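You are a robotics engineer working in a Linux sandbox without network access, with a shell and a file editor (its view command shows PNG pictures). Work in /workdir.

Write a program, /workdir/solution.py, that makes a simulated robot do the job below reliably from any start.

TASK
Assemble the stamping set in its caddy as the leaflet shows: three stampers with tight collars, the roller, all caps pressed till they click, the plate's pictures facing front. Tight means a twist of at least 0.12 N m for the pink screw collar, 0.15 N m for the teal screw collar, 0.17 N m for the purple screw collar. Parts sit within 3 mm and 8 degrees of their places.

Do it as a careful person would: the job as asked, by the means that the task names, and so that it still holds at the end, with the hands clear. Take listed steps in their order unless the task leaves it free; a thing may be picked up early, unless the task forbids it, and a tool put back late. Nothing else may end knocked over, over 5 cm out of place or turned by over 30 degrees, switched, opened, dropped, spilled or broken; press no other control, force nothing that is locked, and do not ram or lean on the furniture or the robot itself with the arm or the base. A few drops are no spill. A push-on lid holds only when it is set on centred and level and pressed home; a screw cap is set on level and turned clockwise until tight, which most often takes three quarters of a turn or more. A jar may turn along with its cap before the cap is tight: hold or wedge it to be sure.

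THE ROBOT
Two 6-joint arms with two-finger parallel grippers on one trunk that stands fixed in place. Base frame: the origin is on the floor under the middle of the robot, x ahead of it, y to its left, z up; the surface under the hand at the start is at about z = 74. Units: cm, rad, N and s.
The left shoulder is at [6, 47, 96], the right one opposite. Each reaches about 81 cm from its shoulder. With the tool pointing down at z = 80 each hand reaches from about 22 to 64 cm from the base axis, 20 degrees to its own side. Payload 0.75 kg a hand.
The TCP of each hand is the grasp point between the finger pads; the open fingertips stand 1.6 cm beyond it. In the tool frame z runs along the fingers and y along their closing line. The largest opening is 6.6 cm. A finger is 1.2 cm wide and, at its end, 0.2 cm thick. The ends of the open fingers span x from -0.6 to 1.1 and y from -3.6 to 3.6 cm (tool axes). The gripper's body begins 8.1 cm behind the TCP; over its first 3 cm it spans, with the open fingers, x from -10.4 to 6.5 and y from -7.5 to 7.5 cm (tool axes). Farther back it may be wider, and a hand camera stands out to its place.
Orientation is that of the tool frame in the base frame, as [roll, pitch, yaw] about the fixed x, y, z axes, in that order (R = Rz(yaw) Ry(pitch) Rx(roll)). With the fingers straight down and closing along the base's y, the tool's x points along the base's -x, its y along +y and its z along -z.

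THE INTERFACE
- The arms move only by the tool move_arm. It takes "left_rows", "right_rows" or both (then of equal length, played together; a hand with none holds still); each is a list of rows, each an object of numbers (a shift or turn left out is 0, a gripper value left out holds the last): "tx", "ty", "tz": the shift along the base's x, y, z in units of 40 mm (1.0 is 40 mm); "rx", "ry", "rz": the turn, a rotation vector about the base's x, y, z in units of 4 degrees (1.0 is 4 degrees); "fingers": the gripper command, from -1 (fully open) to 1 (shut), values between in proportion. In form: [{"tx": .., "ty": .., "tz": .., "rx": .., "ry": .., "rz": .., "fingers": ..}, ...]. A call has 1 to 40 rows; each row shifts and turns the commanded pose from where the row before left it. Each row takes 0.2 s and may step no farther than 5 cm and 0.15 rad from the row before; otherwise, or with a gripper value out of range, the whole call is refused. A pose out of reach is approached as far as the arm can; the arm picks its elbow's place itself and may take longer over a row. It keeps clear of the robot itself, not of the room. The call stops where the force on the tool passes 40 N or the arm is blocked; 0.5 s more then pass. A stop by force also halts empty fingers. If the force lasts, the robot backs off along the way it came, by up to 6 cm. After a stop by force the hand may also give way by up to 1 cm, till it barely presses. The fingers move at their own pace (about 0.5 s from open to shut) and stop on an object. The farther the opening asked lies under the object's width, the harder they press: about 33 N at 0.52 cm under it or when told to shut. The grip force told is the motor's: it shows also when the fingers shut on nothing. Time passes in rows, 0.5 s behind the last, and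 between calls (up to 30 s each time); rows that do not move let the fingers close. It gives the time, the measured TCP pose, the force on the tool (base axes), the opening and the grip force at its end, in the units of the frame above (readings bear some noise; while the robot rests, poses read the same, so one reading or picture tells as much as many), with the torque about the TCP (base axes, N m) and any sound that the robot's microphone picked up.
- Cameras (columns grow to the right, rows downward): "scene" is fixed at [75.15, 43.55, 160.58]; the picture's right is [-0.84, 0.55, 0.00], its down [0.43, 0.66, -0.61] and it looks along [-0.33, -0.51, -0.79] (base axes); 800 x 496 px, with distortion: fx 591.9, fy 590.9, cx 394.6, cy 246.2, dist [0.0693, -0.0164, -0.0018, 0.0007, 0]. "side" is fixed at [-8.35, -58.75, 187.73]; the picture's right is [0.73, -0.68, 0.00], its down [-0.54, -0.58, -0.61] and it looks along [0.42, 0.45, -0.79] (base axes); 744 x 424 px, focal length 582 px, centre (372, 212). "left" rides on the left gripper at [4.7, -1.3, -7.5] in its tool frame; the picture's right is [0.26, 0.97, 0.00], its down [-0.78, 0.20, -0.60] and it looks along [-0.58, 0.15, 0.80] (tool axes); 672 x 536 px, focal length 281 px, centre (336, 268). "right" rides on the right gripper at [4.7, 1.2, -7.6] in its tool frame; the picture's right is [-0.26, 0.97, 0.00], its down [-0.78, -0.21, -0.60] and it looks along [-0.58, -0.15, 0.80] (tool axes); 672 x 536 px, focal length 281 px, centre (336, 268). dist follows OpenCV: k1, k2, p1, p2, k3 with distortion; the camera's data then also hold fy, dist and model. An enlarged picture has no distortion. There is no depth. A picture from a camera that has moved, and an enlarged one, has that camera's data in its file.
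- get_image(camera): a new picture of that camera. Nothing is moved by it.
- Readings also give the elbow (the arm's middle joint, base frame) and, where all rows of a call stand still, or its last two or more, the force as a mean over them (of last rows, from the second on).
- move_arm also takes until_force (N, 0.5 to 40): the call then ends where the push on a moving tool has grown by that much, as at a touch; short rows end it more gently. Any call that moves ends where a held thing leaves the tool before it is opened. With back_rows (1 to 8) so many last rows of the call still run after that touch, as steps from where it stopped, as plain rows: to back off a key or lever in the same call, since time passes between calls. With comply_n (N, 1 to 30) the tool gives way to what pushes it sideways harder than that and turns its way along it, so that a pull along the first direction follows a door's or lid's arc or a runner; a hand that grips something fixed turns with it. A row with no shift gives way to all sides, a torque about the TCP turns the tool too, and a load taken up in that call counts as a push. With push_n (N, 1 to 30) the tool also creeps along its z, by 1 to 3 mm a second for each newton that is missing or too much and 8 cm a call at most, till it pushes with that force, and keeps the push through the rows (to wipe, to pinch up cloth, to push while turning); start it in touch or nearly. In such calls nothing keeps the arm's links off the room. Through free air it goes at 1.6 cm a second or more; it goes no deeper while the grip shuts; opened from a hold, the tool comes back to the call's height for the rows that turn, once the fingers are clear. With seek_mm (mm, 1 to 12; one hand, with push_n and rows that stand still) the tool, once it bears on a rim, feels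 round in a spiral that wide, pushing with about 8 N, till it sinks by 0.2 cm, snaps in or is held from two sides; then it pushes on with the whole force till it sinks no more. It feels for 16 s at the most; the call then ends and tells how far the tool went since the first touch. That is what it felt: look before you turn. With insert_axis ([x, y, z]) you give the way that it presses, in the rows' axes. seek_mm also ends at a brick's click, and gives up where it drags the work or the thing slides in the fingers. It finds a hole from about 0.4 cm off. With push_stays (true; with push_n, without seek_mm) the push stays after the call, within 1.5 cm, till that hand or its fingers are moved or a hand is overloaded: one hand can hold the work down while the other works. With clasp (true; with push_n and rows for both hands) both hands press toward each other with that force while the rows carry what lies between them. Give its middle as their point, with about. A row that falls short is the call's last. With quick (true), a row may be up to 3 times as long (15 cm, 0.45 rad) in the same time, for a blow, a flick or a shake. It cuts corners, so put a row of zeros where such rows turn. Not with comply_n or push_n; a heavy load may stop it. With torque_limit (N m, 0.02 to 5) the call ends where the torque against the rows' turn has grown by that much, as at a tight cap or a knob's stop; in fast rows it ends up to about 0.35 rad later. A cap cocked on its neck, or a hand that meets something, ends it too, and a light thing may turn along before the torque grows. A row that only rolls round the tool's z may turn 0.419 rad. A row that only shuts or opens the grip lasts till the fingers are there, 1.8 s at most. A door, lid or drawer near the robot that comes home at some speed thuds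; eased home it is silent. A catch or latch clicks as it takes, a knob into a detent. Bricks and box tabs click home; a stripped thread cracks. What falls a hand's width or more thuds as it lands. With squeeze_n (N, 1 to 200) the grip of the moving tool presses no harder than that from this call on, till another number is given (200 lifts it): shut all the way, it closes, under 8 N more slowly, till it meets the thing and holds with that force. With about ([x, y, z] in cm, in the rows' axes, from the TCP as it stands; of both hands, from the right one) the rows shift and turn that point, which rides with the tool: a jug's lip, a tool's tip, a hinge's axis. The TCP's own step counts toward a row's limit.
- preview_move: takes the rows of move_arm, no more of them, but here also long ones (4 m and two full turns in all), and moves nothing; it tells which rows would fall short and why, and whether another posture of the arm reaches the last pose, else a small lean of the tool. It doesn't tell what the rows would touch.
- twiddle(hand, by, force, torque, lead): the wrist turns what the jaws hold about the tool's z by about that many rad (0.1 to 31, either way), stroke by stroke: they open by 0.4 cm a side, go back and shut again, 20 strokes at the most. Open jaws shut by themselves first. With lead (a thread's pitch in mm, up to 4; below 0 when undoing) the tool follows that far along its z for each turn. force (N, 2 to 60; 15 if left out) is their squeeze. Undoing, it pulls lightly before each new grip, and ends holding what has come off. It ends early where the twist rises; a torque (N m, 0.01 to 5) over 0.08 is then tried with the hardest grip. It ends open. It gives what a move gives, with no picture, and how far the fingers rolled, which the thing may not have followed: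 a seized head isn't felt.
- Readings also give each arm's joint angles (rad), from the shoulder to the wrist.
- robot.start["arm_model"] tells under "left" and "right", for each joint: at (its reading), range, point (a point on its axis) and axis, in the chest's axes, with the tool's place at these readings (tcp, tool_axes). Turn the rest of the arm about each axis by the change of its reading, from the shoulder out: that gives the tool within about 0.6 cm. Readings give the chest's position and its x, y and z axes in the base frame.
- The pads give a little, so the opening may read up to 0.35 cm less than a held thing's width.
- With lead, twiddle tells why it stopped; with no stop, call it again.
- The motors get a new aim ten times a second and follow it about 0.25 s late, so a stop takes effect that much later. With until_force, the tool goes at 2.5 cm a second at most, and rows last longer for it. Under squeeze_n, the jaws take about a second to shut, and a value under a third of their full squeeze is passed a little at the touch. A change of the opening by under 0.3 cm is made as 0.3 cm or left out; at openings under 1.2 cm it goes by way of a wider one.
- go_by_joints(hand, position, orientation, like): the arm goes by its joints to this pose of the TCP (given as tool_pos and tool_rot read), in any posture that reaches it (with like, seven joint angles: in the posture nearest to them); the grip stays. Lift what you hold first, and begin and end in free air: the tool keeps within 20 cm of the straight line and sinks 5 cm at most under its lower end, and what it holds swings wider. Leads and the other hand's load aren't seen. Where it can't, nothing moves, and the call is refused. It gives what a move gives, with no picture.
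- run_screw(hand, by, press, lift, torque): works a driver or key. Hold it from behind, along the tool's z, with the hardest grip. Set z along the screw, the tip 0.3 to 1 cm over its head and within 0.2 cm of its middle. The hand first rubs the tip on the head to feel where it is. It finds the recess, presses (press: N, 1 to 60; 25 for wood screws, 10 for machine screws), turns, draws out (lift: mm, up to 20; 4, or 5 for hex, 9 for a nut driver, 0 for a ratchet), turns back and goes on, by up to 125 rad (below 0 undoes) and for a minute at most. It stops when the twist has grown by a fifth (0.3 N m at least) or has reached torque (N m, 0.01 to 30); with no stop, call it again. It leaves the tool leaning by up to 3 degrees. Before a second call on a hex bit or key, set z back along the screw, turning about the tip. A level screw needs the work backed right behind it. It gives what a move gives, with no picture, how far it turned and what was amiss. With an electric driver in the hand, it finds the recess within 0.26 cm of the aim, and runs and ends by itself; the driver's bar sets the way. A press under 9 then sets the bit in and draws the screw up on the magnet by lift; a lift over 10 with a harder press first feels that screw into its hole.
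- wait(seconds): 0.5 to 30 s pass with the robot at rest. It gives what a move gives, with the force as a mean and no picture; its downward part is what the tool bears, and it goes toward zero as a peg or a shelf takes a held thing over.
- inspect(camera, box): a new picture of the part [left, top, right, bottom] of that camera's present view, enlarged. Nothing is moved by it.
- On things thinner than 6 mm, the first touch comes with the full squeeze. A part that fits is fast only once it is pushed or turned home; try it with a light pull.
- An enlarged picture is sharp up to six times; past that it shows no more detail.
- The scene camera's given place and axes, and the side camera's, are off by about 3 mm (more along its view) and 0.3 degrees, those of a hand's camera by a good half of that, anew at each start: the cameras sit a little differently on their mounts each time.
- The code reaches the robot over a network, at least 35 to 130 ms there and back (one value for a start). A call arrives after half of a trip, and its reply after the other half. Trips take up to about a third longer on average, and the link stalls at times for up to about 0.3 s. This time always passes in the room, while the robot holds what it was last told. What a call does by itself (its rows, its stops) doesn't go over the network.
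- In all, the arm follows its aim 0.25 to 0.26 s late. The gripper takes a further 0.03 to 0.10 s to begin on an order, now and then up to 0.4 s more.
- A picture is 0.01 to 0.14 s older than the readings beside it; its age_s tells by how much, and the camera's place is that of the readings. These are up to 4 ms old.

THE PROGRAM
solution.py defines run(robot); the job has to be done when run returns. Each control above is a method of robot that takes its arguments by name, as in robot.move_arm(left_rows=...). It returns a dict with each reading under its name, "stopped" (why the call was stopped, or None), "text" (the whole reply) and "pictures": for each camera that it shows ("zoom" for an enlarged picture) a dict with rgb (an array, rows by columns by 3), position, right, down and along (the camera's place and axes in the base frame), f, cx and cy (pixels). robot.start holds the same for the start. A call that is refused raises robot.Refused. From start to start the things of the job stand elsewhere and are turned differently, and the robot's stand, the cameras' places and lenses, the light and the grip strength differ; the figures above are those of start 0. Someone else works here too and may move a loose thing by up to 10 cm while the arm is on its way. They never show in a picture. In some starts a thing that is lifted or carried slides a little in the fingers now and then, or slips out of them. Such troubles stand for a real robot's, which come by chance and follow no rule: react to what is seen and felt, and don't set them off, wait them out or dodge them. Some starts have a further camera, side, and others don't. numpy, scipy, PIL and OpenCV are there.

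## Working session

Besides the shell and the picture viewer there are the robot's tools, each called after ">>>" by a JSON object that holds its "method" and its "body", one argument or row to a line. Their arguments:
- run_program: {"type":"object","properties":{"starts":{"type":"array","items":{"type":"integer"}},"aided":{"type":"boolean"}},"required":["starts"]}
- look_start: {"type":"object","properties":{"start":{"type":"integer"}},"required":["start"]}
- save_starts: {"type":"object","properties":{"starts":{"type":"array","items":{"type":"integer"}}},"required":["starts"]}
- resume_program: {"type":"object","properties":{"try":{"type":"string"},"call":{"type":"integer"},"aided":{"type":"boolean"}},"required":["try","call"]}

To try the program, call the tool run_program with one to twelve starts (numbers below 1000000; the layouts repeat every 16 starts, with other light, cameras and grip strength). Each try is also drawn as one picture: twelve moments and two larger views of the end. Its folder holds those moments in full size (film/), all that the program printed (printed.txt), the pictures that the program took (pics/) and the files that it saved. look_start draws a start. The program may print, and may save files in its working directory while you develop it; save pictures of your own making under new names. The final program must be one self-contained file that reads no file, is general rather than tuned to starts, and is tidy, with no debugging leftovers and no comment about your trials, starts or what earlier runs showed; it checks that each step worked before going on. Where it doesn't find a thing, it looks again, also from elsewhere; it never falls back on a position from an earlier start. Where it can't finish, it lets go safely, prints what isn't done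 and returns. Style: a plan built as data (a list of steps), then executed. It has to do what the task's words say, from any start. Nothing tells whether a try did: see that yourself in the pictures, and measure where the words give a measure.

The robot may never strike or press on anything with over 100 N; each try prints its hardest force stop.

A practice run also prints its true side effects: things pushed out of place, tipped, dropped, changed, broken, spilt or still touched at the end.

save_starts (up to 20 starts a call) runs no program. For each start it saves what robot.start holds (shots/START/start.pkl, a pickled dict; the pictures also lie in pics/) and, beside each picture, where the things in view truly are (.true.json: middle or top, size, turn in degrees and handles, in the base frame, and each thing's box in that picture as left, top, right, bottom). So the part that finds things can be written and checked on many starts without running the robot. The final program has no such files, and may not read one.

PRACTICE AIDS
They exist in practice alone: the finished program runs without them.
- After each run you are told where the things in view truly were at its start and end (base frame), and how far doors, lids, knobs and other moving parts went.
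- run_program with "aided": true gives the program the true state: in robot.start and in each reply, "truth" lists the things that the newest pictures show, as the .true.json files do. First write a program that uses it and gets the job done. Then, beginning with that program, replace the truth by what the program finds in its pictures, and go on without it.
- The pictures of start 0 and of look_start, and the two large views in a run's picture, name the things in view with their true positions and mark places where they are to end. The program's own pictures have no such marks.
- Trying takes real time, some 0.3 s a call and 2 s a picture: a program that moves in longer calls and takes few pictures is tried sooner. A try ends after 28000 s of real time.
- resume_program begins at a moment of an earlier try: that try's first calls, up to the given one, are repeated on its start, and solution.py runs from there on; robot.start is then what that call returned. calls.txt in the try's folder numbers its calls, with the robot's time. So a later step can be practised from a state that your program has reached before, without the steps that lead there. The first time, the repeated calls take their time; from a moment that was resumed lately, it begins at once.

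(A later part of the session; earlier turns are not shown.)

```bash
cd /workdir; cat src/70_work.py
```

```text
# ---------------------------------------------------------------- the plan

@dataclass(frozen=True)
class Step:
    """What to do with a part of a unit; within a stage, the units may go in any order.

    The part's foot is to be at the seat, in the caddy's frame; it first meets its base (or the caddy)
    higher by entry. Twist is the least that counts as tight, in N m.
    """
    stage: int
    unit: str
    action: str
    part: str
    base: str = None
    seat: tuple = (0, 0, 0)
    entry: float = 0.0
    twist: float = 0.0

    def __str__(self):
        return f"{self.action.replace('_', ' ')} the {self.part}"


STAMPERS = {'purple': 0.17, 'teal': 0.15, 'pink': 0.12}
THREAD_PITCH, THREAD_LENGTH = 0.2, 0.55
PLAN = [
    *(Step(1, colour, 'put', f'{colour} barrel', None, (*SOCKETS[colour], -1.6), 1.6) for colour in STAMPERS),
    *(Step(2, colour, 'put', f'{colour} jelly', f'{colour} barrel', (*SOCKETS[colour], 2.8), 0.8) for colour in STAMPERS),
    *(step for colour, twist in STAMPERS.items() for step in (
        Step(3, colour, 'put', f'{colour} collar', f'{colour} barrel', (*SOCKETS[colour], 2.8 + THREAD_LENGTH), 0.85),
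        Step(3, colour, 'tighten', f'{colour} collar', f'{colour} barrel', (*SOCKETS[colour], 2.8), twist=twist))),
    *(step for colour in STAMPERS for step in (
        Step(4, colour, 'put', f'{colour} cap', f'{colour} collar', (*SOCKETS[colour], 4.08), 0.9),
        Step(4, colour, 'press', f'{colour} cap', f'{colour} collar', (*SOCKETS[colour], 3.91)))),
    Step(5, 'roller', 'put', 'handle', None, (*SOCKETS['yellow'], -2.0), 2.0),
    Step(6, 'roller', 'put', 'roll', 'handle', (*SOCKETS['yellow'], 3.9), 5.7),
    Step(6, 'roller', 'put', 'end cap', 'handle', (*SOCKETS['yellow'], 9.0), 0.6),
    Step(6, 'roller', 'press', 'end cap', 'handle', (*SOCKETS['yellow'], 8.9)),
    Step(7, 'plate', 'put', 'plate', None, (*SLOT_MIDDLE, -1.6), 1.6),
    Step(7, 'plate', 'push_home', 'plate', None, (*SLOT_MIDDLE, -1.6)),
]
MOST_TRIES, FAR_AWAY, MOST_SLIDE, MOST_SKEW = 6, 70.0, 0.7, rad(12)
SQUEEZES = {'jelly': 15, 'cap': 20, 'roll': 20}
# The height over its seat from which a part that is let go settles by itself.
SETTLES_FROM = {'jelly': 0.5, 'collar': 0.65, 'cap': 0.42, 'roll': 1.0, 'plate': 0.45}
# Where to aim, try by try: beyond the seat as the hand's camera sees it, to its left, and a barrel's spin.
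AIMS = ((0, 0, 0), (-0.1, 0, 0), (0.14, 0, 0), (0, 0.14, 0.1), (0, -0.14, -0.1), (-0.22, 0, 0), (0.28, 0, 0))


# ---------------------------------------------------------------- the work

class Assembler(Rig):
    """Carries out the steps."""

    def __init__(self, robot):
        super().__init__(robot)
        self.done, self.tries = set(), Counter()
        self.turned, self.fast = {}, set()

    def stack(self, spot, but=None):
        return tuple(part for part in self.scene.standing([but]) if part.placed and norm((part.middle - spot)[:2]) < 2)

    def seat_of(self, step):
        return self.scene.caddy @ shift(step.seat)

    def seats_for(self, step):
        """The ways to set a part in. Far away, the plate is set in a little, leaning toward the robot, and slides home."""
        seat = self.seat_of(step)
        seats = [Place(seat, step.entry, self.stack(seat[:3, 3]), is_seat=True)]
        if step.part == 'plate':
            for lean, depth in ((2, 1.2), (5, 0.85), (9, 0.7)):
                pose = seat @ shift((step.entry - 0.3) * Z) @ turn(Y, -rad(lean)) @ shift((0.3 - depth) * Z)
                seats.append(Place(pose, depth, value=0.4 * lean, is_seat=True))
        return seats

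    def sits(self, step):
        """Whether a part, as last seen, is in its seat. One that was screwed or clicked on is not taken off again."""
        part, seat = self.scene.parts[step.part], self.seat_of(step)
        if part in self.fast or self.turned.get(part, 0) > np.pi:
            return part.shape.alike(seat, part.pose)
        off = part.middle - part.shape.middle_at(seat)
        return norm(off[:2]) < (0.6 if step.base else 0.45) and abs(off[2]) < 0.3 and angle_between(part.pose[:3, 2], Z) < rad(8)

    @staticmethod
    def grips(hand, grip):
        return -0.5 - abs(grip.skew) < hand.opening - grip.width < 0.35 + 4 * abs(grip.skew) and hand.opening > 0.04

    def check_grip(self, hand, grip):
        if not self.grips(hand, grip):
            raise Trouble(f'the fingers are {hand.opening:.1f} cm apart and do not hold the part')

    @staticmethod
    def check_hold(hand, place):
        if place.is_seat and (hand.slide > MOST_SLIDE or hand.hold_in_doubt):
            raise Trouble(f'the {hand.part.name} has slid in the fingers')

    def let_go(self, hand, grip, rise):
        hand.relax()
        hand.set_fingers(opening_for(grip))
        hand.part = None
        hand.rise(rise)

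    def approach(self, route):
        """Brings a hand over a loose part and measures it from there; gives the grasp."""
        part = route.part
        for _ in range(5):
            grasp = route.choose_grasp()
            hand, seen = grasp.hand, part.pose
            self.travel(hand, lookout(grasp.tool, grasp.rise + 2))
            hand.set_fingers(opening_for(grasp.grip))
            self.locate(hand, part)
            if not part.shape.alike(seen, part.pose):
                continue
            grasp = route.choose_grasp()
            if grasp.hand is not hand or norm(twist_to(hand.pose, grasp.tool)[3:]) > 0.5:
                continue
            seen = part.pose
            hand.set_fingers(opening_for(grasp.grip))
            hand.land(shift(grasp.rise * Z) @ grasp.tool, tolerance=0.12, tries=2)
            self.locate(hand, part)
            if part.shape.alike(seen, part.pose):
                return replace(grasp, tool=part.shape.carry_along(grasp.tool, seen, part.pose))
            hand.rise(2.0)
        raise Trouble(f'the {part.name} looks different each time')

    def pick(self, part, grasp, origin):
        """Takes up a part and measures how it sits in the fingers. A jelly is not to be held by its flange."""
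        hand, grip = grasp.hand, grasp.grip
        for higher in (0.0, 0.3, 0.6):
            if higher:
                hand.set_fingers(opening_for(grip))
            self.come_down(hand, shift(higher * part.pose[:3, 2]) @ grasp.tool, grasp.rise)
            hand.set_fingers(0.0, SQUEEZES.get(part.shape.kind, FULL_SQUEEZE))
            if part.shape.kind != 'jelly' or not 0.02 < hand.opening - grip.width < 0.4:
                break
        self.check_grip(hand, grip)
        hold = inv(hand.pose) @ part.pose
        hand.part, hand.hold = part, shift(-(hold @ np.r_[0, grip.aside, grip.height, 1])[1] * Y) @ hold
        hand.bumped, part.tumbled = False, False
        self.fast.discard(part)
        self.turned.pop(part, None)
        self.measure_held(hand, self.look(hand), grounded=True)
        hand.glide(shift((origin.entry + 2.0) * Z) @ hand.pose, 0.6)
        self.check_grip(hand, grip)
        self.measure_held(hand, self.look(hand))

    @staticmethod
    def come_down(hand, tool, rise):
        """Brings the open fingers down round a part."""
        hand.land(shift(rise * Z) @ tool, tolerance=0.12, tries=2)
        hand.glide(shift(0.5 * Z) @ tool, 0.6)
        miss = apply(hand.pose, PAD[None])[0] - apply(tool, PAD[None])[0] - 0.5 * Z
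        if miss[2] > 0.6:
            raise Trouble('the fingers have met something on the way down')
        hand.glide(shift(-miss) @ tool, 0.3)

    def stray(self, view, part, height):
        """How far a placed part's axis is off at this height; where the caddy shows, small readings are noise."""
        sighting = self.finder.fit_standing(view, part, part.pose)
        on_axis = np.r_[part.pose[:2, 3], height]
        off = (apply(sighting.pose @ inv(part.pose), on_axis[None])[0] - on_axis) * [1, 1, 0]
        return off * (sighting.support > 0.45) * (ramp(norm(off), 0.2, 0.45) if view.registered else 1.0)

    def line_up(self, hand, place, aim, base):
        """Holds the part just over its place, as the hand's camera sees both; gives the goal, or None if it is not reached."""
        for attempt in range(6):
            view = self.look(hand)
            self.measure_held(hand, view)
            self.check_hold(hand, place)
            goal = shift(self.stray(view, base, aim[2, 3])) @ aim if base else aim
            over = shift((place.entry + 0.45) * Z) @ goal
            error = twist_to(over, hand.part.pose)
            loosely = 1 + 0.3 * attempt if place.entry else 5
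            if attempt and norm(error[:2]) < 0.06 * loosely and abs(error[2]) < 0.2 * loosely and norm(error[3:]) < 0.03 * loosely:
                return goal
            if attempt < 5:
                hand.land(over @ inv(hand.hold), hand.hold[:3, 3], tolerance=0.05 if place.entry else 0.3)
        return goal if norm(error[:2]) < 0.4 or not place.entry else None

    @staticmethod
    def lower(hand, goal, height, twist):
        """Lowers the held part in one smooth move, turning it clockwise; gives the height over its goal that it comes to."""
        top = (hand.pose_at(hand.intent) @ hand.hold)[2, 3] - goal[2, 3]
        heights, angles = np.linspace((top, 0), (height, twist), 7)[1:].T
        hand.follow(hand.joints_for(shift(heights[:, None] * Z) @ goal @ turn(Z, -angles) @ inv(hand.hold)), 0.3, 0.04)
        return (hand.pose @ hand.hold)[2, 3] - goal[2, 3]

    def room_to_turn(self, hand, pose):
        """How far the hand can turn the part that it holds clockwise from this pose."""
        angles, axis = rad(np.arange(5, 91, 5)), pose[:3, 3]
        tools = shift(axis) @ turn(Z, -angles) @ shift(-axis) @ pose @ inv(hand.hold)
        costs = station_cost(self.scene, hand, tools, hand.opening + FINGER_ROOM, 3.0, self.stack(axis), hand.part)
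        return max(angles[np.isfinite(np.cumsum(costs))], default=0.0)

    def insert(self, hand, place, goal):
        """Lowers the held part a little way in and, while it follows, on to its goal; gives its height over that.

        A collar is turned meanwhile, which lets it slip over the jelly. Once a part is in, the hand yields to its guide.
        """
        twist = 0.4 * self.room_to_turn(hand, goal) if place.is_seat and hand.part.shape.kind == 'collar' else 0.0
        most_lag = 0.35
        for height in (*np.arange(place.entry - 0.55, 0.2, -0.8), -0.1):
            reached = self.lower(hand, goal, height, twist)
            if reached - height > most_lag:
                break
            goal = shift(((hand.pose @ hand.hold)[:3, 3] - goal[:3, 3]) * [1, 1, 0]) @ goal @ turn(Z, -twist)
            most_lag, twist = 0.5, 0.7 * twist
        return reached

    def set_down(self, route, step, grasp, places):
        """Sets the held part in the best of these places, aiming a little differently each time that it is held up."""
        hand, part = grasp.hand, route.part
        for beyond, left, spin in AIMS:
            self.check_grip(hand, grasp.grip)
            place, goal = route.choose_place(hand, grasp.grip, places)
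            if place is None:
                place, goal = places[-1], grasp.tool @ hand.hold
                lowest = apply(np.array([place.pose, goal]), part.shape.points)[..., 2].min(1)
                goal = shift((lowest[0] - lowest[1]) * Z) @ goal
            self.check_hold(hand, place)
            tool = goal @ inv(hand.hold)
            self.travel(hand, shift((place.entry + 2.0) * Z) @ tool)
            ahead = unit((tool[:3, :3] @ (PAD - hand.model.mount[:3, 3])) * [1, 1, 0])
            aim = nudge(goal, np.r_[beyond * ahead + left * np.cross(Z, ahead), spin * Z * (part.shape.kind == 'barrel')])
            goal = self.line_up(hand, place, aim, self.scene.parts.get(step.base) if place.is_seat else None)
            if goal is not None:
                self.caddy_touched |= place.is_seat
                height = self.insert(hand, place, goal)
                if height < SETTLES_FROM.get(part.shape.kind, 0.3) or not place.entry:
                    return place
                hand.bumped = True
                hand.relax()
                hand.glide(shift((place.entry + 1.5 - height) * Z) @ hand.pose, 0.6)
            self.measure_held(hand, self.look(hand))
        raise Trouble(f'the {part.name} does not go in')

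    def deliver(self, route, step, grasp, origin):
        """Sets the held part in its seat, or down for another grasp; if that fails, back where it came from."""
        hand, part = grasp.hand, route.part
        places = [place for place in route.places if not place.is_seat or abs(grasp.grip.skew) < MOST_SKEW]
        try:
            place = self.set_down(route, step, grasp, places + [origin])
        except Trouble:
            if self.grips(hand, grasp.grip):
                hand.rise(2.0)
                self.set_down(route, step, grasp, [origin])
            raise
        part.pose, part.placed = hand.pose @ hand.hold, place.is_seat
        if place.is_seat and part.shape.kind == 'collar':
            self.start_thread(hand, part)
        self.let_go(hand, grasp.grip, route.rise(place, grasp.grip))

    def put(self, step):
        part = self.scene.parts[step.part]
        if part.placed:
            return
        if part.pose is None:
            raise Trouble(f'the {part.name} is not to be seen')
        route = Route(self.scene, self.hands, part, self.seats_for(step))
        for _ in range(7):
            grasp, heard = self.approach(route), len(self.link.sounds)
            if self.sits(step):
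                return self.count_as_placed(step)
            origin = route.origin()
            self.pick(part, grasp, origin)
            part.expect_at(self.seat_of(step))
            self.deliver(route, step, grasp, origin)
            if part.placed:
                if part.shape.kind == 'cap' and self.clicked(heard):
                    self.fast.add(part)
                return self.count_as_placed(step) if part.shape.kind == 'plate' else self.check_seated(grasp.hand, step)
        raise Trouble(f'the {part.name} could not be brought to its place')

    def clicked(self, since):
        return any('snap' in sound for sound in self.link.sounds[since:])

    def count_as_placed(self, step):
        part = self.scene.parts[step.part]
        part.pose, part.placed = make_pose(self.seat_of(step)[:3, 3], set_upright(part.pose)), True

    def inspect(self, step):
        """Takes a view of a seat from the front."""
        top = self.seat_of(step)[:3, 3] + SHAPES[step.part].height * Z
        hand, tool = choose_press(self.scene, self.hands, top + 2 * Z, self.stack(top), facing=1.5)
        self.travel(hand, lookout(tool, 3.0))
        hand.set_fingers(FULL_OPENING)
        return self.look(hand)

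    def measure_seated(self, view, step):
        """Measures a part that should stand in its seat; tells whether it shows there."""
        part = self.scene.parts[step.part]
        self.count_as_placed(step)
        sighting = self.finder.fit_berthed(view, part, part.pose)
        if sighting.support > 0.45:
            part.pose = sighting.pose
        return max(sighting.score, sighting.support) >= LEAST_SCORE

    def check_seated(self, hand, step):
        """Looks whether a part stands in its seat and, if it does not seem to, once more from the front."""
        part = self.scene.parts[step.part]
        self.count_as_placed(step)
        hand.glide(hand.pose_at(hand.intent) @ shift(-1.0 * Z))
        if not (self.measure_seated(self.look(hand), step) and self.sits(step)):
            self.count_as_placed(step)
            if not self.measure_seated(self.inspect(step), step):
                raise Trouble(f'the {part.name} does not show in its place')
            if not self.sits(step):
                self.undo(part)
                raise Trouble(f'the {part.name} does not sit right')
        self.count_as_placed(step)

    def turn_about(self, hand, start, axis, angles):
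        """Turns the hand clockwise from its start pose about the vertical through the axis, following the thread."""
        screwing = shift(axis - THREAD_PITCH * angles[:, None] / (2 * np.pi) * Z) @ turn(Z, -angles) @ shift(-axis)
        hand.follow(hand.joints_for(screwing @ start), 2.0, 0.1, push=2)

    def start_thread(self, hand, collar):
        """Gives a collar that has just been set on its first turn, as far as the hand has room."""
        self.turned[collar] = min(self.room_to_turn(hand, collar.pose), rad(45))
        self.turn_about(hand, hand.pose, collar.pose[:3, 3], np.linspace(0, self.turned[collar], 10)[1:])

    @staticmethod
    def resistance(hand):
        """The twist, in N m, that works against a clockwise turn."""
        return -hand.reading('moment') @ hand.pose[:3, 2]

    def stroke(self, hand, collar, axis, sweep, target):
        """Turns a gripped collar by up to the sweep, the slower the nearer the thread's end; tells whether it is tight."""
        start, angle, firm = hand.pose, 0.0, 0.0
        while angle < sweep - 0.01:
            turns = self.turned[collar] / (2 * np.pi)
            step = min(rad(3 if firm else 45 if turns < 2.2 else 15 if turns < 2.8 else 7.5), sweep - angle)
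            self.turn_about(hand, start, axis, np.linspace(angle, angle + step, 7)[1:])
            angle, self.turned[collar] = angle + step, self.turned[collar] + step
            resistance = self.resistance(hand)
            if resistance > target + (0.0 if firm else 0.15):
                return True
            firm = firm + step if resistance > 0.11 else 0.0
            if firm > rad(35) and resistance > 0.7 * target:
                return True
        return False

    def tighten(self, step):
        collar = self.scene.parts[step.part]
        if collar in self.fast:
            return
        self.turned.setdefault(collar, 0.0)
        grip, stack = Grip(0.7, 2 * collar.shape.radius), self.stack(collar.middle)
        axis = self.seat_of(step)[:3, 3]
        hand, first, sweep = choose_stroke(self.scene, self.hands, axis + (grip.height + 0.2) * Z, opening_for(grip), stack)
        self.travel(hand, lookout(first, 4.5))
        hand.set_fingers(opening_for(grip))
        self.look(hand)
        hand.land(shift(2.5 * Z) @ first, tolerance=0.12, tries=2)
        centring = self.stray(self.look(hand), collar, axis[2])
        axis, first = axis + centring, shift(centring - 0.2 * Z) @ first
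        for count in itertools.count():
            left = max(THREAD_LENGTH - THREAD_PITCH * self.turned[collar] / (2 * np.pi), 0)
            tool = shift(left * Z) @ first
            if count:
                back = shift(axis) @ turn(Z, np.linspace(-sweep, 0, 13)[1:]) @ shift(-axis) @ tool
                hand.follow(hand.joints_for(back))
            else:
                hand.glide(tool, 0.6)
            hand.restate()
            clockwise = np.r_[np.cross(-Z, tool[:3, 3] - axis), -Z] * rad(5)
            hand.land(tool, tolerance=0.15, tries=2, onward=clockwise)
            hand.set_fingers(0.0)
            self.check_grip(hand, grip)
            self.caddy_touched = True
            tight = self.stroke(hand, collar, axis, sweep, 2 * step.twist + 0.05)
            hand.relax()
            hand.set_fingers(opening_for(grip))
            collar.pose = make_pose(axis + left * Z, collar.pose[:3, :3])
            if tight:
                self.fast.add(collar)
                break
            if self.turned[collar] > 5 * 2 * np.pi:
                raise Trouble(f'the {collar.name} does not come tight')
        hand.rise(3.0)
        self.check_seated(hand, step)

    def push_down(self, spot, point, forces, facing=0.0):
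        """Pushes on a spot with this point of the shut fingers, harder and harder; gives the hand and whether it clicked."""
        hand, tool = choose_press(self.scene, self.hands, spot, self.stack(spot), point, facing)
        heard = len(self.link.sounds)
        self.travel(hand, lookout(tool, 4.0))
        hand.set_fingers(0.0)
        self.look(hand)
        hand.land(shift(0.6 * Z) @ tool, point, tolerance=0.1, tries=3)
        self.caddy_touched = True
        hand.glide(shift(-0.15 * Z) @ tool, 0.3)
        for force in forces:
            if not self.clicked(heard):
                hand.follow([hand.intent], 0.5, push=force)
        hand.follow([hand.intent], 0.8)
        hand.rise(2.5)
        hand.set_fingers(FULL_OPENING)
        return hand, self.clicked(heard)

    def press(self, step):
        cap = self.scene.parts[step.part]
        if cap in self.fast:
            return
        top = apply(cap.pose, cap.shape.height * Z[None])[0]
        hand, clicked = self.push_down(top, FINGERTIP, (8, 14, 19, 24, 28, 32))
        if clicked:
            self.fast.add(cap)
        self.check_seated(hand, step)
        if not clicked:
            raise Trouble(f'the {cap.name} did not click')

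    def push_home(self, step):
        """Looks at the plate from the front; if it is wedged in its slot, pushes its higher corner down."""
        plate = self.scene.parts[step.part]
        for force in (3, 6, 10, None):
            if not self.measure_seated(self.inspect(step), step):
                raise Trouble('the plate does not show in its slot')
            corners = apply(plate.pose, np.array([-2 * Y, 2 * Y]) + plate.shape.height * Z)
            corner = corners[corners[:, 2].argmax()]
            if corner[2] < self.seat_of(step)[2, 3] + plate.shape.height + 0.3:
                return self.count_as_placed(step)
            if force:
                self.push_down(corner, FINGER_END, [force], facing=1.5)
        self.undo(plate)
        raise Trouble('the plate does not go home')

    def undo(self, part):
        """Counts a part as loose again, and the steps with it and those that build on it as open."""
        first, part.tumbled = next(step for step in PLAN if step.part == part.name), True
        for step in PLAN[PLAN.index(first):]:
            if step.unit == first.unit:
                self.done.discard(step)
                self.scene.parts[step.part].placed = False

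    def back_off(self):
        """Opens the fingers and takes the hands clear."""
        for hand in self.hands:
            if hand.parked:
                continue
            if hand.part:
                hand.part.pose, hand.part.tumbled = hand.pose @ hand.hold, True
                hand.part = None
            hand.relax()
            hand.set_fingers(min(hand.opening + FINGER_ROOM, FULL_OPENING))
            hand.rise(5.0)
            self.park(hand)

    def review(self):
        """Finds the loose parts anew. A placed part that does not show counts as loose only if it is found elsewhere."""
        groups, missing = self.overview(), {}
        for name in dict.fromkeys(step.unit for step in PLAN):
            parts = [self.scene.parts[step.part] for step in PLAN if step.unit == name and step.action == 'put']
            for part in reversed([part for part in parts if part.placed]):
                if self.finder.judge(sum(groups, []), part) > 0.3:
                    break
                missing[part], part.placed = part.pose, False
                part.expect_at(part.pose)
        self.survey(groups)
        strays = [part for part, pose in missing.items() if part.score > FAIR_SCORE and not part.shape.alike(pose, part.pose)]
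        for part, pose in missing.items():
            if part not in strays:
                part.pose, part.placed = pose, True
        for part in strays:
            self.undo(part)

    def next_step(self):
        """The open step to take now: one that has failed waits for the others, and parts far away are fetched first."""
        def urgency(step):
            part = self.scene.parts[step.part]
            far = part.pose is not None and min(norm(part.middle - hand.model.shoulder) for hand in self.hands) > FAR_AWAY
            return step.stage, self.tries[step], step.action == 'put', not far

        firsts = {}
        for step in PLAN:
            if step not in self.done:
                firsts.setdefault(step.unit, step)
        return min((step for step in firsts.values() if self.tries[step] < MOST_TRIES), key=urgency, default=None)

    def assemble(self):
        self.prepare()
        while step := self.next_step():
            self.tries[step] += 1
            try:
                getattr(self, step.action)(step)
                self.done.add(step)
                if self.next_step():
                    continue
            except SETBACKS as trouble:
                print(f'{step}: {trouble}')
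            for recovery in (self.back_off, self.review):
                insist(recovery)


def insist(action):
    """Tries an action up to three times."""
    for _ in range(2):
        try:
            return action()
        except SETBACKS as trouble:
            print(trouble)
    return action()


def run(robot):
    assembler = Assembler(robot)
    try:
        assembler.assemble()
    except SETBACKS as trouble:
        print(f'giving up: {trouble}')
    for step in PLAN:
        if step not in assembler.done:
            print(f'not done: {step}')
```

```bash
cd /workdir; cat src/10_geometry.py src/20_arm.py src/50_hand.py
```

```text
"""Assembles the stamping set in its caddy.

Lengths are in cm, angles in rad, forces in N. A pose is a 4 x 4 matrix.
"""
import itertools
from collections import Counter
from dataclasses import dataclass, field, replace
from functools import partial

import cv2
import numpy as np
from scipy.spatial.transform import Rotation

# ---------------------------------------------------------------- geometry

X, Y, Z = np.eye(3)
DOWN = np.diag([-1.0, 1.0, -1.0, 1.0])
rad = np.radians
norm = np.linalg.norm
inv = np.linalg.inv


def unit(vector):
    return vector / np.maximum(norm(vector, axis=-1, keepdims=True), 1e-12)


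def make_pose(position, rotation=np.eye(3)):
    position, rotation = np.asarray(position, float), np.asarray(rotation, float)
    pose = np.zeros(np.broadcast_shapes(position.shape[:-1], rotation.shape[:-2]) + (4, 4))
    pose[..., :3, :3], pose[..., :3, 3], pose[..., 3, 3] = rotation, position, 1.0
    return pose


def rotation_of(vector):
    vector = np.asarray(vector, float)
    return Rotation.from_rotvec(vector.reshape(-1, 3)).as_matrix().reshape(vector.shape + (3,))


def turn(axis, angle):
    """Pose that turns about an axis through the origin."""
    return make_pose(np.zeros(3), rotation_of(np.asarray(angle, float)[..., None] * axis))


def shift(vector):
    return make_pose(vector)


def apply(pose, points):
    return points @ np.swapaxes(pose[..., :3, :3], -1, -2) + pose[..., None, :3, 3]


def nudge(pose, twist):
    """The pose shifted by twist[:3] and turned about its own origin by twist[3:]."""
    twist = np.asarray(twist, float)
    return make_pose(pose[..., :3, 3] + twist[..., :3], rotation_of(twist[..., 3:]) @ pose[..., :3, :3])


def twist_to(start, goal):
    """The twist that nudges start to goal."""
    change = goal[..., :3, :3] @ np.swapaxes(start[..., :3, :3], -1, -2)
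    turned = Rotation.from_matrix(change.reshape(-1, 3, 3)).as_rotvec().reshape(change.shape[:-1])
    return np.concatenate([goal[..., :3, 3] - start[..., :3, 3], turned], -1)


def angle_between(a, b):
    return np.arccos(np.clip((unit(a) * unit(b)).sum(-1), -1, 1))


def heading(vector):
    return np.arctan2(vector[..., 1], vector[..., 0])


def compass(angle):
    """Level unit vectors with these headings."""
    return np.stack([np.cos(angle), np.sin(angle), np.zeros_like(angle)], -1)


def wrap(angle, period=2 * np.pi):
    return (angle + period / 2) % period - period / 2


def set_upright(pose):
    """The rotation about the vertical that is nearest to the pose's."""
    return turn(Z, heading(pose[:3, 0]))[:3, :3]


def tool_frame(azimuth, tilt, roll=0.0):
    """Tool leaning by tilt from straight down, its fingers toward the azimuth."""
    return turn(Z, azimuth) @ turn(Y, -np.asarray(tilt)) @ DOWN @ turn(Z, roll)


class Trouble(Exception):
    """A step did not work out; the scene has to be looked at again."""


# A picture that makes no sense may also upset the fitting.
SETBACKS = (Trouble, ValueError, ArithmeticError, LookupError, cv2.error)


# ---------------------------------------------------------------- arm model

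UPPER_ARM, FOREARM, HAND = np.hypot(30.0, 6.0), 30.0, 20.0
ELBOW_STRAIGHT = np.arctan2(6.0, 30.0)
WRIST_TO_TOOL = turn(Y, -np.pi / 2) @ DOWN
JOINT_LOW = np.array([-3.0, -1.75, ELBOW_STRAIGHT + 0.24, -2.0, 0.25, -2.9])
JOINT_HIGH = np.array([3.0, 1.19, 2.75, 2.0, 2.12, 2.9])
READ_JOINTS = [0, 1, 3, 4, 5, 6]
CALIBRATION_SPREAD = np.r_[0.02, 0.02, 0.02, 0.06, 0.03, 0.07, [0.004] * 6, [0.17] * 3, [0.003] * 3, 0.6, 0.6, 0.4]
UNMODELLED_SPREAD = np.r_[[0.07] * 3, [0.003] * 3]


def chain(q):
    """Elbow, wrist and tool pose, all from the shoulder, at these joint angles."""
    yaw = turn(Z, q[..., 0])
    elbow = (yaw @ turn(Y, q[..., 1] + ELBOW_STRAIGHT - np.pi / 2))[..., :3, 0] * UPPER_ARM
    forearm = yaw @ turn(Y, q[..., 1] + q[..., 2] - np.pi / 2)
    wrist = elbow + forearm[..., :3, 0] * FOREARM
    tool = forearm @ turn(X, q[..., 3]) @ turn(Y, q[..., 4]) @ turn(X, q[..., 5]) @ WRIST_TO_TOOL
    tool[..., :3, 3] = wrist + tool[..., :3, 2] * HAND
    return elbow, wrist, tool


def joints_of(tool):
    """Joint angles for a tool pose from the shoulder; out of reach, the elbow is straight."""
    wrist = tool[..., :3, 3] - tool[..., :3, 2] * HAND
    stretch = ((wrist ** 2).sum(-1) - UPPER_ARM ** 2 - FOREARM ** 2) / (2 * UPPER_ARM * FOREARM)
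    bend = np.arccos(np.clip(stretch, -1, 1))
    rise = (np.arctan2(wrist[..., 2], norm(wrist[..., :2], axis=-1))
            + np.arctan2(FOREARM * np.sin(bend), UPPER_ARM + FOREARM * np.cos(bend)))
    waist, shoulder, elbow = heading(wrist), np.pi / 2 - ELBOW_STRAIGHT - rise, bend + ELBOW_STRAIGHT
    forearm = turn(Z, waist) @ turn(Y, shoulder + elbow - np.pi / 2)
    rest = np.swapaxes(forearm, -1, -2) @ tool @ WRIST_TO_TOOL.T
    return np.stack([waist, shoulder, elbow, np.arctan2(rest[..., 1, 0], -rest[..., 2, 0]),
                     np.arccos(np.clip(rest[..., 0, 0], -1, 1)),
                     np.arctan2(rest[..., 0, 1], rest[..., 0, 2])], -1)


def jacobian(q):
    step = 1e-5
    return twist_to(chain(q)[2], chain(q + step * np.eye(6))[2]).T / step


def gravity_torque(q):
    """Rough torque (N m) of the arm's own weight at each joint."""
    def energy(angles):
        elbow, wrist, tool = chain(angles)
        return 0.0981 * (0.85 * elbow[..., 2] + 1.45 * wrist[..., 2] + 8 * tool[..., 2, 2])
    step = 1e-4
    return (energy(q)[..., None] - energy(q[..., None, :] + step * np.eye(6))) / step


def lifted(q, angle):
    """Joint angles with the wrist raised about the shoulder by this angle and the tool turned as before."""
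    tool = chain(q)[2]
    tool[..., :3, 3] += chain(q - angle * np.eye(6)[1])[1] - chain(q)[1]
    return np.clip(joints_of(tool), JOINT_LOW - 0.08, JOINT_HIGH + 0.03)


def within_limits(q):
    return ((q >= JOINT_LOW) & (q <= JOINT_HIGH)).all(-1)


class ArmModel:
    """Where a hand and its camera truly are, learnt from pictures of the caddy.

    The calibration holds the joints' zero errors, their give under the arm's weight,
    the camera's error on its mount and a shift of the whole arm.
    """

    def __init__(self, shoulder, mount):
        self.shoulder, self.mount = shoulder, mount
        self.calibration = np.zeros(len(CALIBRATION_SPREAD))
        self.covariance = np.diag(CALIBRATION_SPREAD ** 2)
        self.sightings = []

    @property
    def calibrated(self):
        return len(self.sightings) >= 4

    def as_read(self, q):
        return shift(self.shoulder) @ chain(q)[2]

    def joints_as_read(self, pose):
        return joints_of(shift(-self.shoulder) @ pose)

    def tool(self, q, calibration=None):
        c = self.calibration if calibration is None else calibration
        true_q = q + c[..., :6] + c[..., 6:12] * gravity_torque(q)
        return shift(self.shoulder + c[..., 18:]) @ chain(true_q)[2]

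    def camera_on_tool(self, calibration=None):
        return nudge(self.mount, (self.calibration if calibration is None else calibration)[..., 12:18])

    def solve(self, pose):
        c = self.calibration
        true_q = joints_of(shift(-self.shoulder - c[18:]) @ pose)
        q = true_q - c[:6] - c[6:12] * gravity_torque(true_q - c[:6])
        q[..., 2] = np.where(true_q[..., 2] > ELBOW_STRAIGHT + 0.05, q[..., 2], 0.0)
        return q

    def camera(self, q):
        """Camera poses at joint angles q, and their slopes with the calibration."""
        step = 1e-5
        trials = self.calibration + step * np.eye(len(self.calibration) + 1, len(self.calibration), -1)
        poses = self.tool(q[..., None, :], trials) @ self.camera_on_tool(trials)
        slopes = twist_to(poses[..., :1, :, :], poses[..., 1:, :, :]) / step
        return poses[..., 0, :, :], np.swapaxes(slopes, -1, -2)

    def predict(self, q):
        """Camera pose at q and its covariance."""
        pose, slopes = self.camera(q)
        return pose, slopes @ self.covariance @ slopes.T + np.diag(UNMODELLED_SPREAD ** 2)

    def learn(self, q, camera, information):
        """Takes in a measured camera pose and fits the calibration anew."""
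        weight = information @ inv(np.eye(6) + np.diag(UNMODELLED_SPREAD ** 2) @ information)
        self.sightings.append((q, camera, weight))
        angles, cameras, weights = map(np.array, zip(*self.sightings))
        prior = np.diag(CALIBRATION_SPREAD ** -2.0)
        for step in range(3):
            poses, slopes = self.camera(angles)
            errors = twist_to(poses, cameras)
            misfit = np.einsum('ni,nij,nj->n', errors, weights, errors)
            trust = weights / (1 + (misfit / 30 if step else 0 * misfit))[:, None, None]
            self.covariance = inv(prior + np.einsum('nia,nij,njb->ab', slopes, trust, slopes, optimize=True))
            pull = np.einsum('nia,nij,nj->a', slopes, trust, errors) - prior @ self.calibration
            self.calibration = self.calibration + self.covariance @ pull


# ---------------------------------------------------------------- a hand

FULL_OPENING, FULL_SQUEEZE = 6.6, 200
PAD = np.array([0.45, 0.0, 0.9])
FINGERTIP, FINGER_END = np.array([0.85, 0.0, 1.5]), np.array([0.45, 0.0, 1.5])
# Sections of a finger in the tool frame: z, x from and to, inner and outer face beyond half the opening.
FINGER = np.array([(1.5, -0.15, 1.05, 0.0, 0.25), (-5.5, -2.2, 3.1, 0.5, 2.7), (-8.1, -2.2, 3.1, 0.5, 2.7)])
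# The rail, the two camera blocks and the wrist: opposite corners in the tool frame.
GRIPPER_BOXES = np.array([[(-2.2, -7.5, -11), (3.1, 7.5, -8)], [(4.2, -2.4, -10.2), (6.5, 2.4, -7.9)],
                          [(-11.4, -2.5, -15), (-6, 2.5, -10.5)], [(-3.7, -3, -23), (2.5, 3, -11)]])
JOINT_STIFFNESS = np.array([150.0, 330.0, 220.0, 40.0, 85.0, 12.0])
ROW_KEYS, ROW_UNITS = ('tx', 'ty', 'tz', 'rx', 'ry', 'rz'), np.r_[[4.0] * 3, [rad(4.0)] * 3]


def finger_corners(opening, side):
    return np.array([(x, side * (opening / 2 + y), z) for z, *sizes in FINGER for x in sizes[:2] for y in sizes[2:]])


def finger_points(opening):
    """Points all over both fingers, in the tool frame."""
    points = []
    for z in (1.5, 0.7, -0.3, -1.5, -3.0, -5.5, -8.1):
        _, back, front, inner, outer = (np.interp(-z, -FINGER[:, 0], column) for column in FINGER.T)
        points += [(x, side * (opening / 2 + y), z)
                   for x in np.linspace(back, front, 3) for y in (inner, outer) for side in (-1, 1)]
    return np.array(points)


def box_points(low, high):
    """Points on the faces of a box."""
    grid = np.array(list(itertools.product(*(np.linspace(a, b, int((b - a) / 3.1) + 2) for a, b in zip(low, high)))))
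    return grid[(np.isclose(grid, low) | np.isclose(grid, high)).any(1)]


GRIPPER_BODY = np.concatenate([box_points(*box) for box in GRIPPER_BOXES])


def gripper_points(opening):
    return np.r_[finger_points(opening), GRIPPER_BODY]


def sticking(q):
    """Middle and half width of the band, from a joint's aim, in which friction lets it come to rest."""
    weight = gravity_torque(q)
    middle = np.array([0, 3.5, 8, 0, -1, 1]) + np.array([0, 1.84, 0, 13, 10, 0]) * weight
    half = np.array([3, 4.5, 7.5, 3, 4, 3]) + np.array([0, 1.06, 0, 0, 0, 0]) * np.abs(weight)
    return middle / 1000, half / 1000


class Link:
    """The robot, its latest readings and the sounds heard so far."""

    def __init__(self, robot):
        self.robot, self.reading, self.sounds = robot, robot.start, []

    def call(self, control, **arguments):
        try:
            reply = getattr(self.robot, control)(**arguments)
        except self.robot.Refused as refusal:
            raise Trouble(f'{control} was refused: {refusal}') from refusal
        if 'left_tool_pos' in reply:
            self.reading = reply
        self.sounds += [line for line in reply.get('text', '').splitlines() if line.startswith('heard')]
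        return reply

    def picture(self, camera, box=None):
        if box is None:
            return self.call('get_image', camera=camera)['pictures'][camera]
        return self.call('inspect', camera=camera, box=[int(round(v)) for v in box])['pictures']['zoom']


class Hand:
    """Moves one arm. Poses are true ones: the arm model stands between them and the readings.

    The intent is where the joints are meant to be. The aim, which the robot is told, lies beyond it
    by their sag, by their friction (side says which way each last ran) and by the trim that landing finds.
    """

    def __init__(self, link, name):
        self.link, self.name, self.left = link, name, 1 if name == 'left' else -1
        start = link.reading
        shoulder = np.add(start['arm_model'][name]['point'][1], start['chest position'])
        picture = start['pictures'][name] if name in start['pictures'] else link.picture(name)
        self.model = ArmModel(shoulder, inv(self.read_pose) @ upright_pose(camera_of(picture)))
        self.intent = self.aim = self.q
        self.side, self.trim, self.fix = np.zeros(6), np.zeros(6), np.eye(4)
        self.part, self.hold, self.first_hold = None, None, None
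        self.hold_score, self.hold_in_doubt, self.bumped = 0.0, False, False
        self.parking, self.parked = None, False

    def reading(self, key):
        return np.array(self.link.reading[f'{self.name}_{key}'], float)

    @property
    def read_pose(self):
        return make_pose(self.reading('tool_pos'), Rotation.from_euler('xyz', self.reading('tool_rot')).as_matrix())

    @property
    def q(self):
        return self.model.joints_as_read(self.read_pose)

    @property
    def pose(self):
        return self.pose_at(self.q)

    @property
    def opening(self):
        return float(self.reading('width'))

    @property
    def slide(self):
        """How far the held part has slid between the pads since it was taken up."""
        return norm(apply(inv(self.hold), PAD[None]) - apply(inv(self.first_hold), PAD[None]))

    def pose_at(self, q):
        return self.fix @ self.model.tool(q)

    def solve(self, pose):
        return self.model.solve(inv(self.fix) @ pose)

    def hulls(self, q):
        """Corners of convex bodies that enclose the gripper and the arm at these joint angles."""
        elbow, wrist, _ = chain(q)
        joints = self.model.shoulder + np.array([np.zeros(3), elbow, wrist])
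        links = [np.r_[a + 5.5 * BOX_CORNERS, b + 5.5 * BOX_CORNERS] for a, b in zip(joints, joints[1:])]
        boxes = [box.mean(0) + BOX_CORNERS * (box[1] - box[0] + 2) / 2 for box in GRIPPER_BOXES]
        fingers = [finger_corners(self.opening, side) for side in (-1, 1)]
        return links + [apply(self.pose_at(q), body) for body in boxes + fingers]

    def send(self, aims, opening=None, **options):
        """Sends one row for each aim; after a stop the arm is left where it is."""
        for first in range(0, len(aims), 40):
            batch = chain(np.array([self.aim, *aims[first:first + 40]]))[2]
            rows = [dict(zip(ROW_KEYS, map(float, step))) for step in twist_to(batch[:-1], batch[1:]) / ROW_UNITS]
            if opening is not None:
                rows[0]['fingers'] = float(np.clip(1 - 2 * opening / FULL_OPENING, -1, 1))
            stopped = self.link.call('move_arm', **{self.name + '_rows': rows}, **options)['stopped']
            self.aim = aims[first:first + 40][-1]
            if stopped:
                self.anchor()
                raise Trouble(stopped)

    def restate(self):
        """Tells the robot the aim anew, since rows tell only steps and their errors add up."""
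        pose = self.model.as_read(self.aim)
        try:
            self.link.call('go_by_joints', hand=self.name, position=pose[:3, 3].tolist(),
                           orientation=Rotation.from_matrix(pose[:3, :3]).as_euler('xyz').tolist(),
                           like=self.reading('joint angles').tolist())
        except Trouble:
            return False
        return True

    def anchor(self):
        """Holds the arm where it is."""
        self.intent, self.side = self.q, np.zeros(6)
        self.aim = self.intent - sticking(self.intent)[0]
        if not self.restate():
            self.aim = self.q

    def aims_along(self, path, push):
        """Aims that take the joints along a path while the tool pushes down with this force."""
        corners = np.array([self.intent, *path])
        fine = np.concatenate([np.linspace(a, b, int(np.abs(b - a).max() / 0.01) + 3)[1:]
                               for a, b in zip(corners, corners[1:])])
        sides = []
        for step in np.diff(fine, axis=0, prepend=corners[:1]):
            self.side = np.clip(self.side + step / 0.003, -1, 1)
            sides.append(self.side)
        self.intent = fine[-1]
        middle, half = sticking(fine)
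        aims = fine - middle + np.array(sides) * half - self.trim
        return aims - np.array([jacobian(q)[2] for q in fine]) * push / 100 / JOINT_STIFFNESS if push else aims

    def rows_along(self, path, speed, spin=0.13, push=0.0):
        """The aims of rows that follow a path by at most speed cm and spin rad each."""
        aims = np.r_[self.aim[None], self.aims_along(path, push)]
        steps = twist_to(chain(aims[:-1])[2], chain(aims[1:])[2])
        effort = np.max([norm(steps[:, :3], axis=1) / speed, norm(steps[:, 3:], axis=1) / spin,
                         np.abs(np.diff(aims, axis=0)).max(1) / 0.2], 0)
        run = np.r_[0, np.cumsum(effort + 1e-9)]
        places = np.linspace(0, run[-1], int(np.ceil(run[-1])) + 1)[1:]
        return list(np.array([np.interp(places, run, angles) for angles in aims.T]).T)

    def follow(self, path, speed=3.0, spin=0.13, push=0.0):
        aims = self.rows_along(path, speed, spin, push)
        self.parked = False
        self.send(aims + aims[-1:])

    def joints_for(self, poses):
        """Joint angles for poses; at a joint's limit the pads keep their place and the tool turns instead."""
        wanted = poses
        for _ in range(4):
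            q = np.clip(self.solve(wanted), JOINT_LOW - 0.08, JOINT_HIGH + 0.03)
            reached = self.pose_at(q)
            wanted = shift((apply(poses, PAD[None]) - apply(reached, PAD[None]))[..., 0, :]) @ reached
        return q

    def glide(self, goal, speed=1.2, push=0.0):
        """Goes straight to a pose."""
        start = self.pose_at(self.intent)
        twist = twist_to(start, goal)
        count = int(max(norm(twist[:3]) / 0.7, norm(twist[3:]) / 0.08)) + 1
        self.follow(self.joints_for(nudge(start, np.linspace(0, 1, count + 1)[1:, None] * twist)), speed, 0.1, push)

    def rise(self, height):
        self.glide(shift(height * Z) @ self.pose_at(self.intent))

    def set_fingers(self, opening, squeeze=FULL_SQUEEZE):
        self.send([self.aim] * 2, opening, squeeze_n=squeeze)

    def relax(self):
        """Stops pushing and pulling."""
        self.intent, self.side = self.q, np.zeros(6)
        self.follow([self.intent], 0.8)

    def land(self, goal, point=PAD, tolerance=0.06, tries=4, onward=(0, 0, -1.2, 0, 0, 0)):
        """Comes to a pose in free air till this point of the tool is there.

        The joints stick, so each try backs off and comes in with every joint running as it will for the onward twist.
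        """
        target = self.joints_for(goal)
        way = np.linalg.solve(jacobian(target), onward)
        way *= min(1.0, 0.1 / np.abs(way).max())
        run_up = way + np.where(way < -1e-3, -1, 1) * np.maximum(0.012 - np.abs(way), 0)
        for attempt in range(tries):
            self.follow([target - run_up], 1.5, 0.1)
            self.follow([target - way / 2, target], 0.45, 0.03)
            error = (apply(self.pose, point[None]) - apply(goal, point[None]))[0]
            if norm(error[:2]) < tolerance and abs(error[2]) < 2.5 * tolerance:
                break
            if attempt < tries - 1:
                self.trim = np.clip(self.trim + (self.q - target) * (0.7 if attempt else 1.0), -0.03, 0.03)
```

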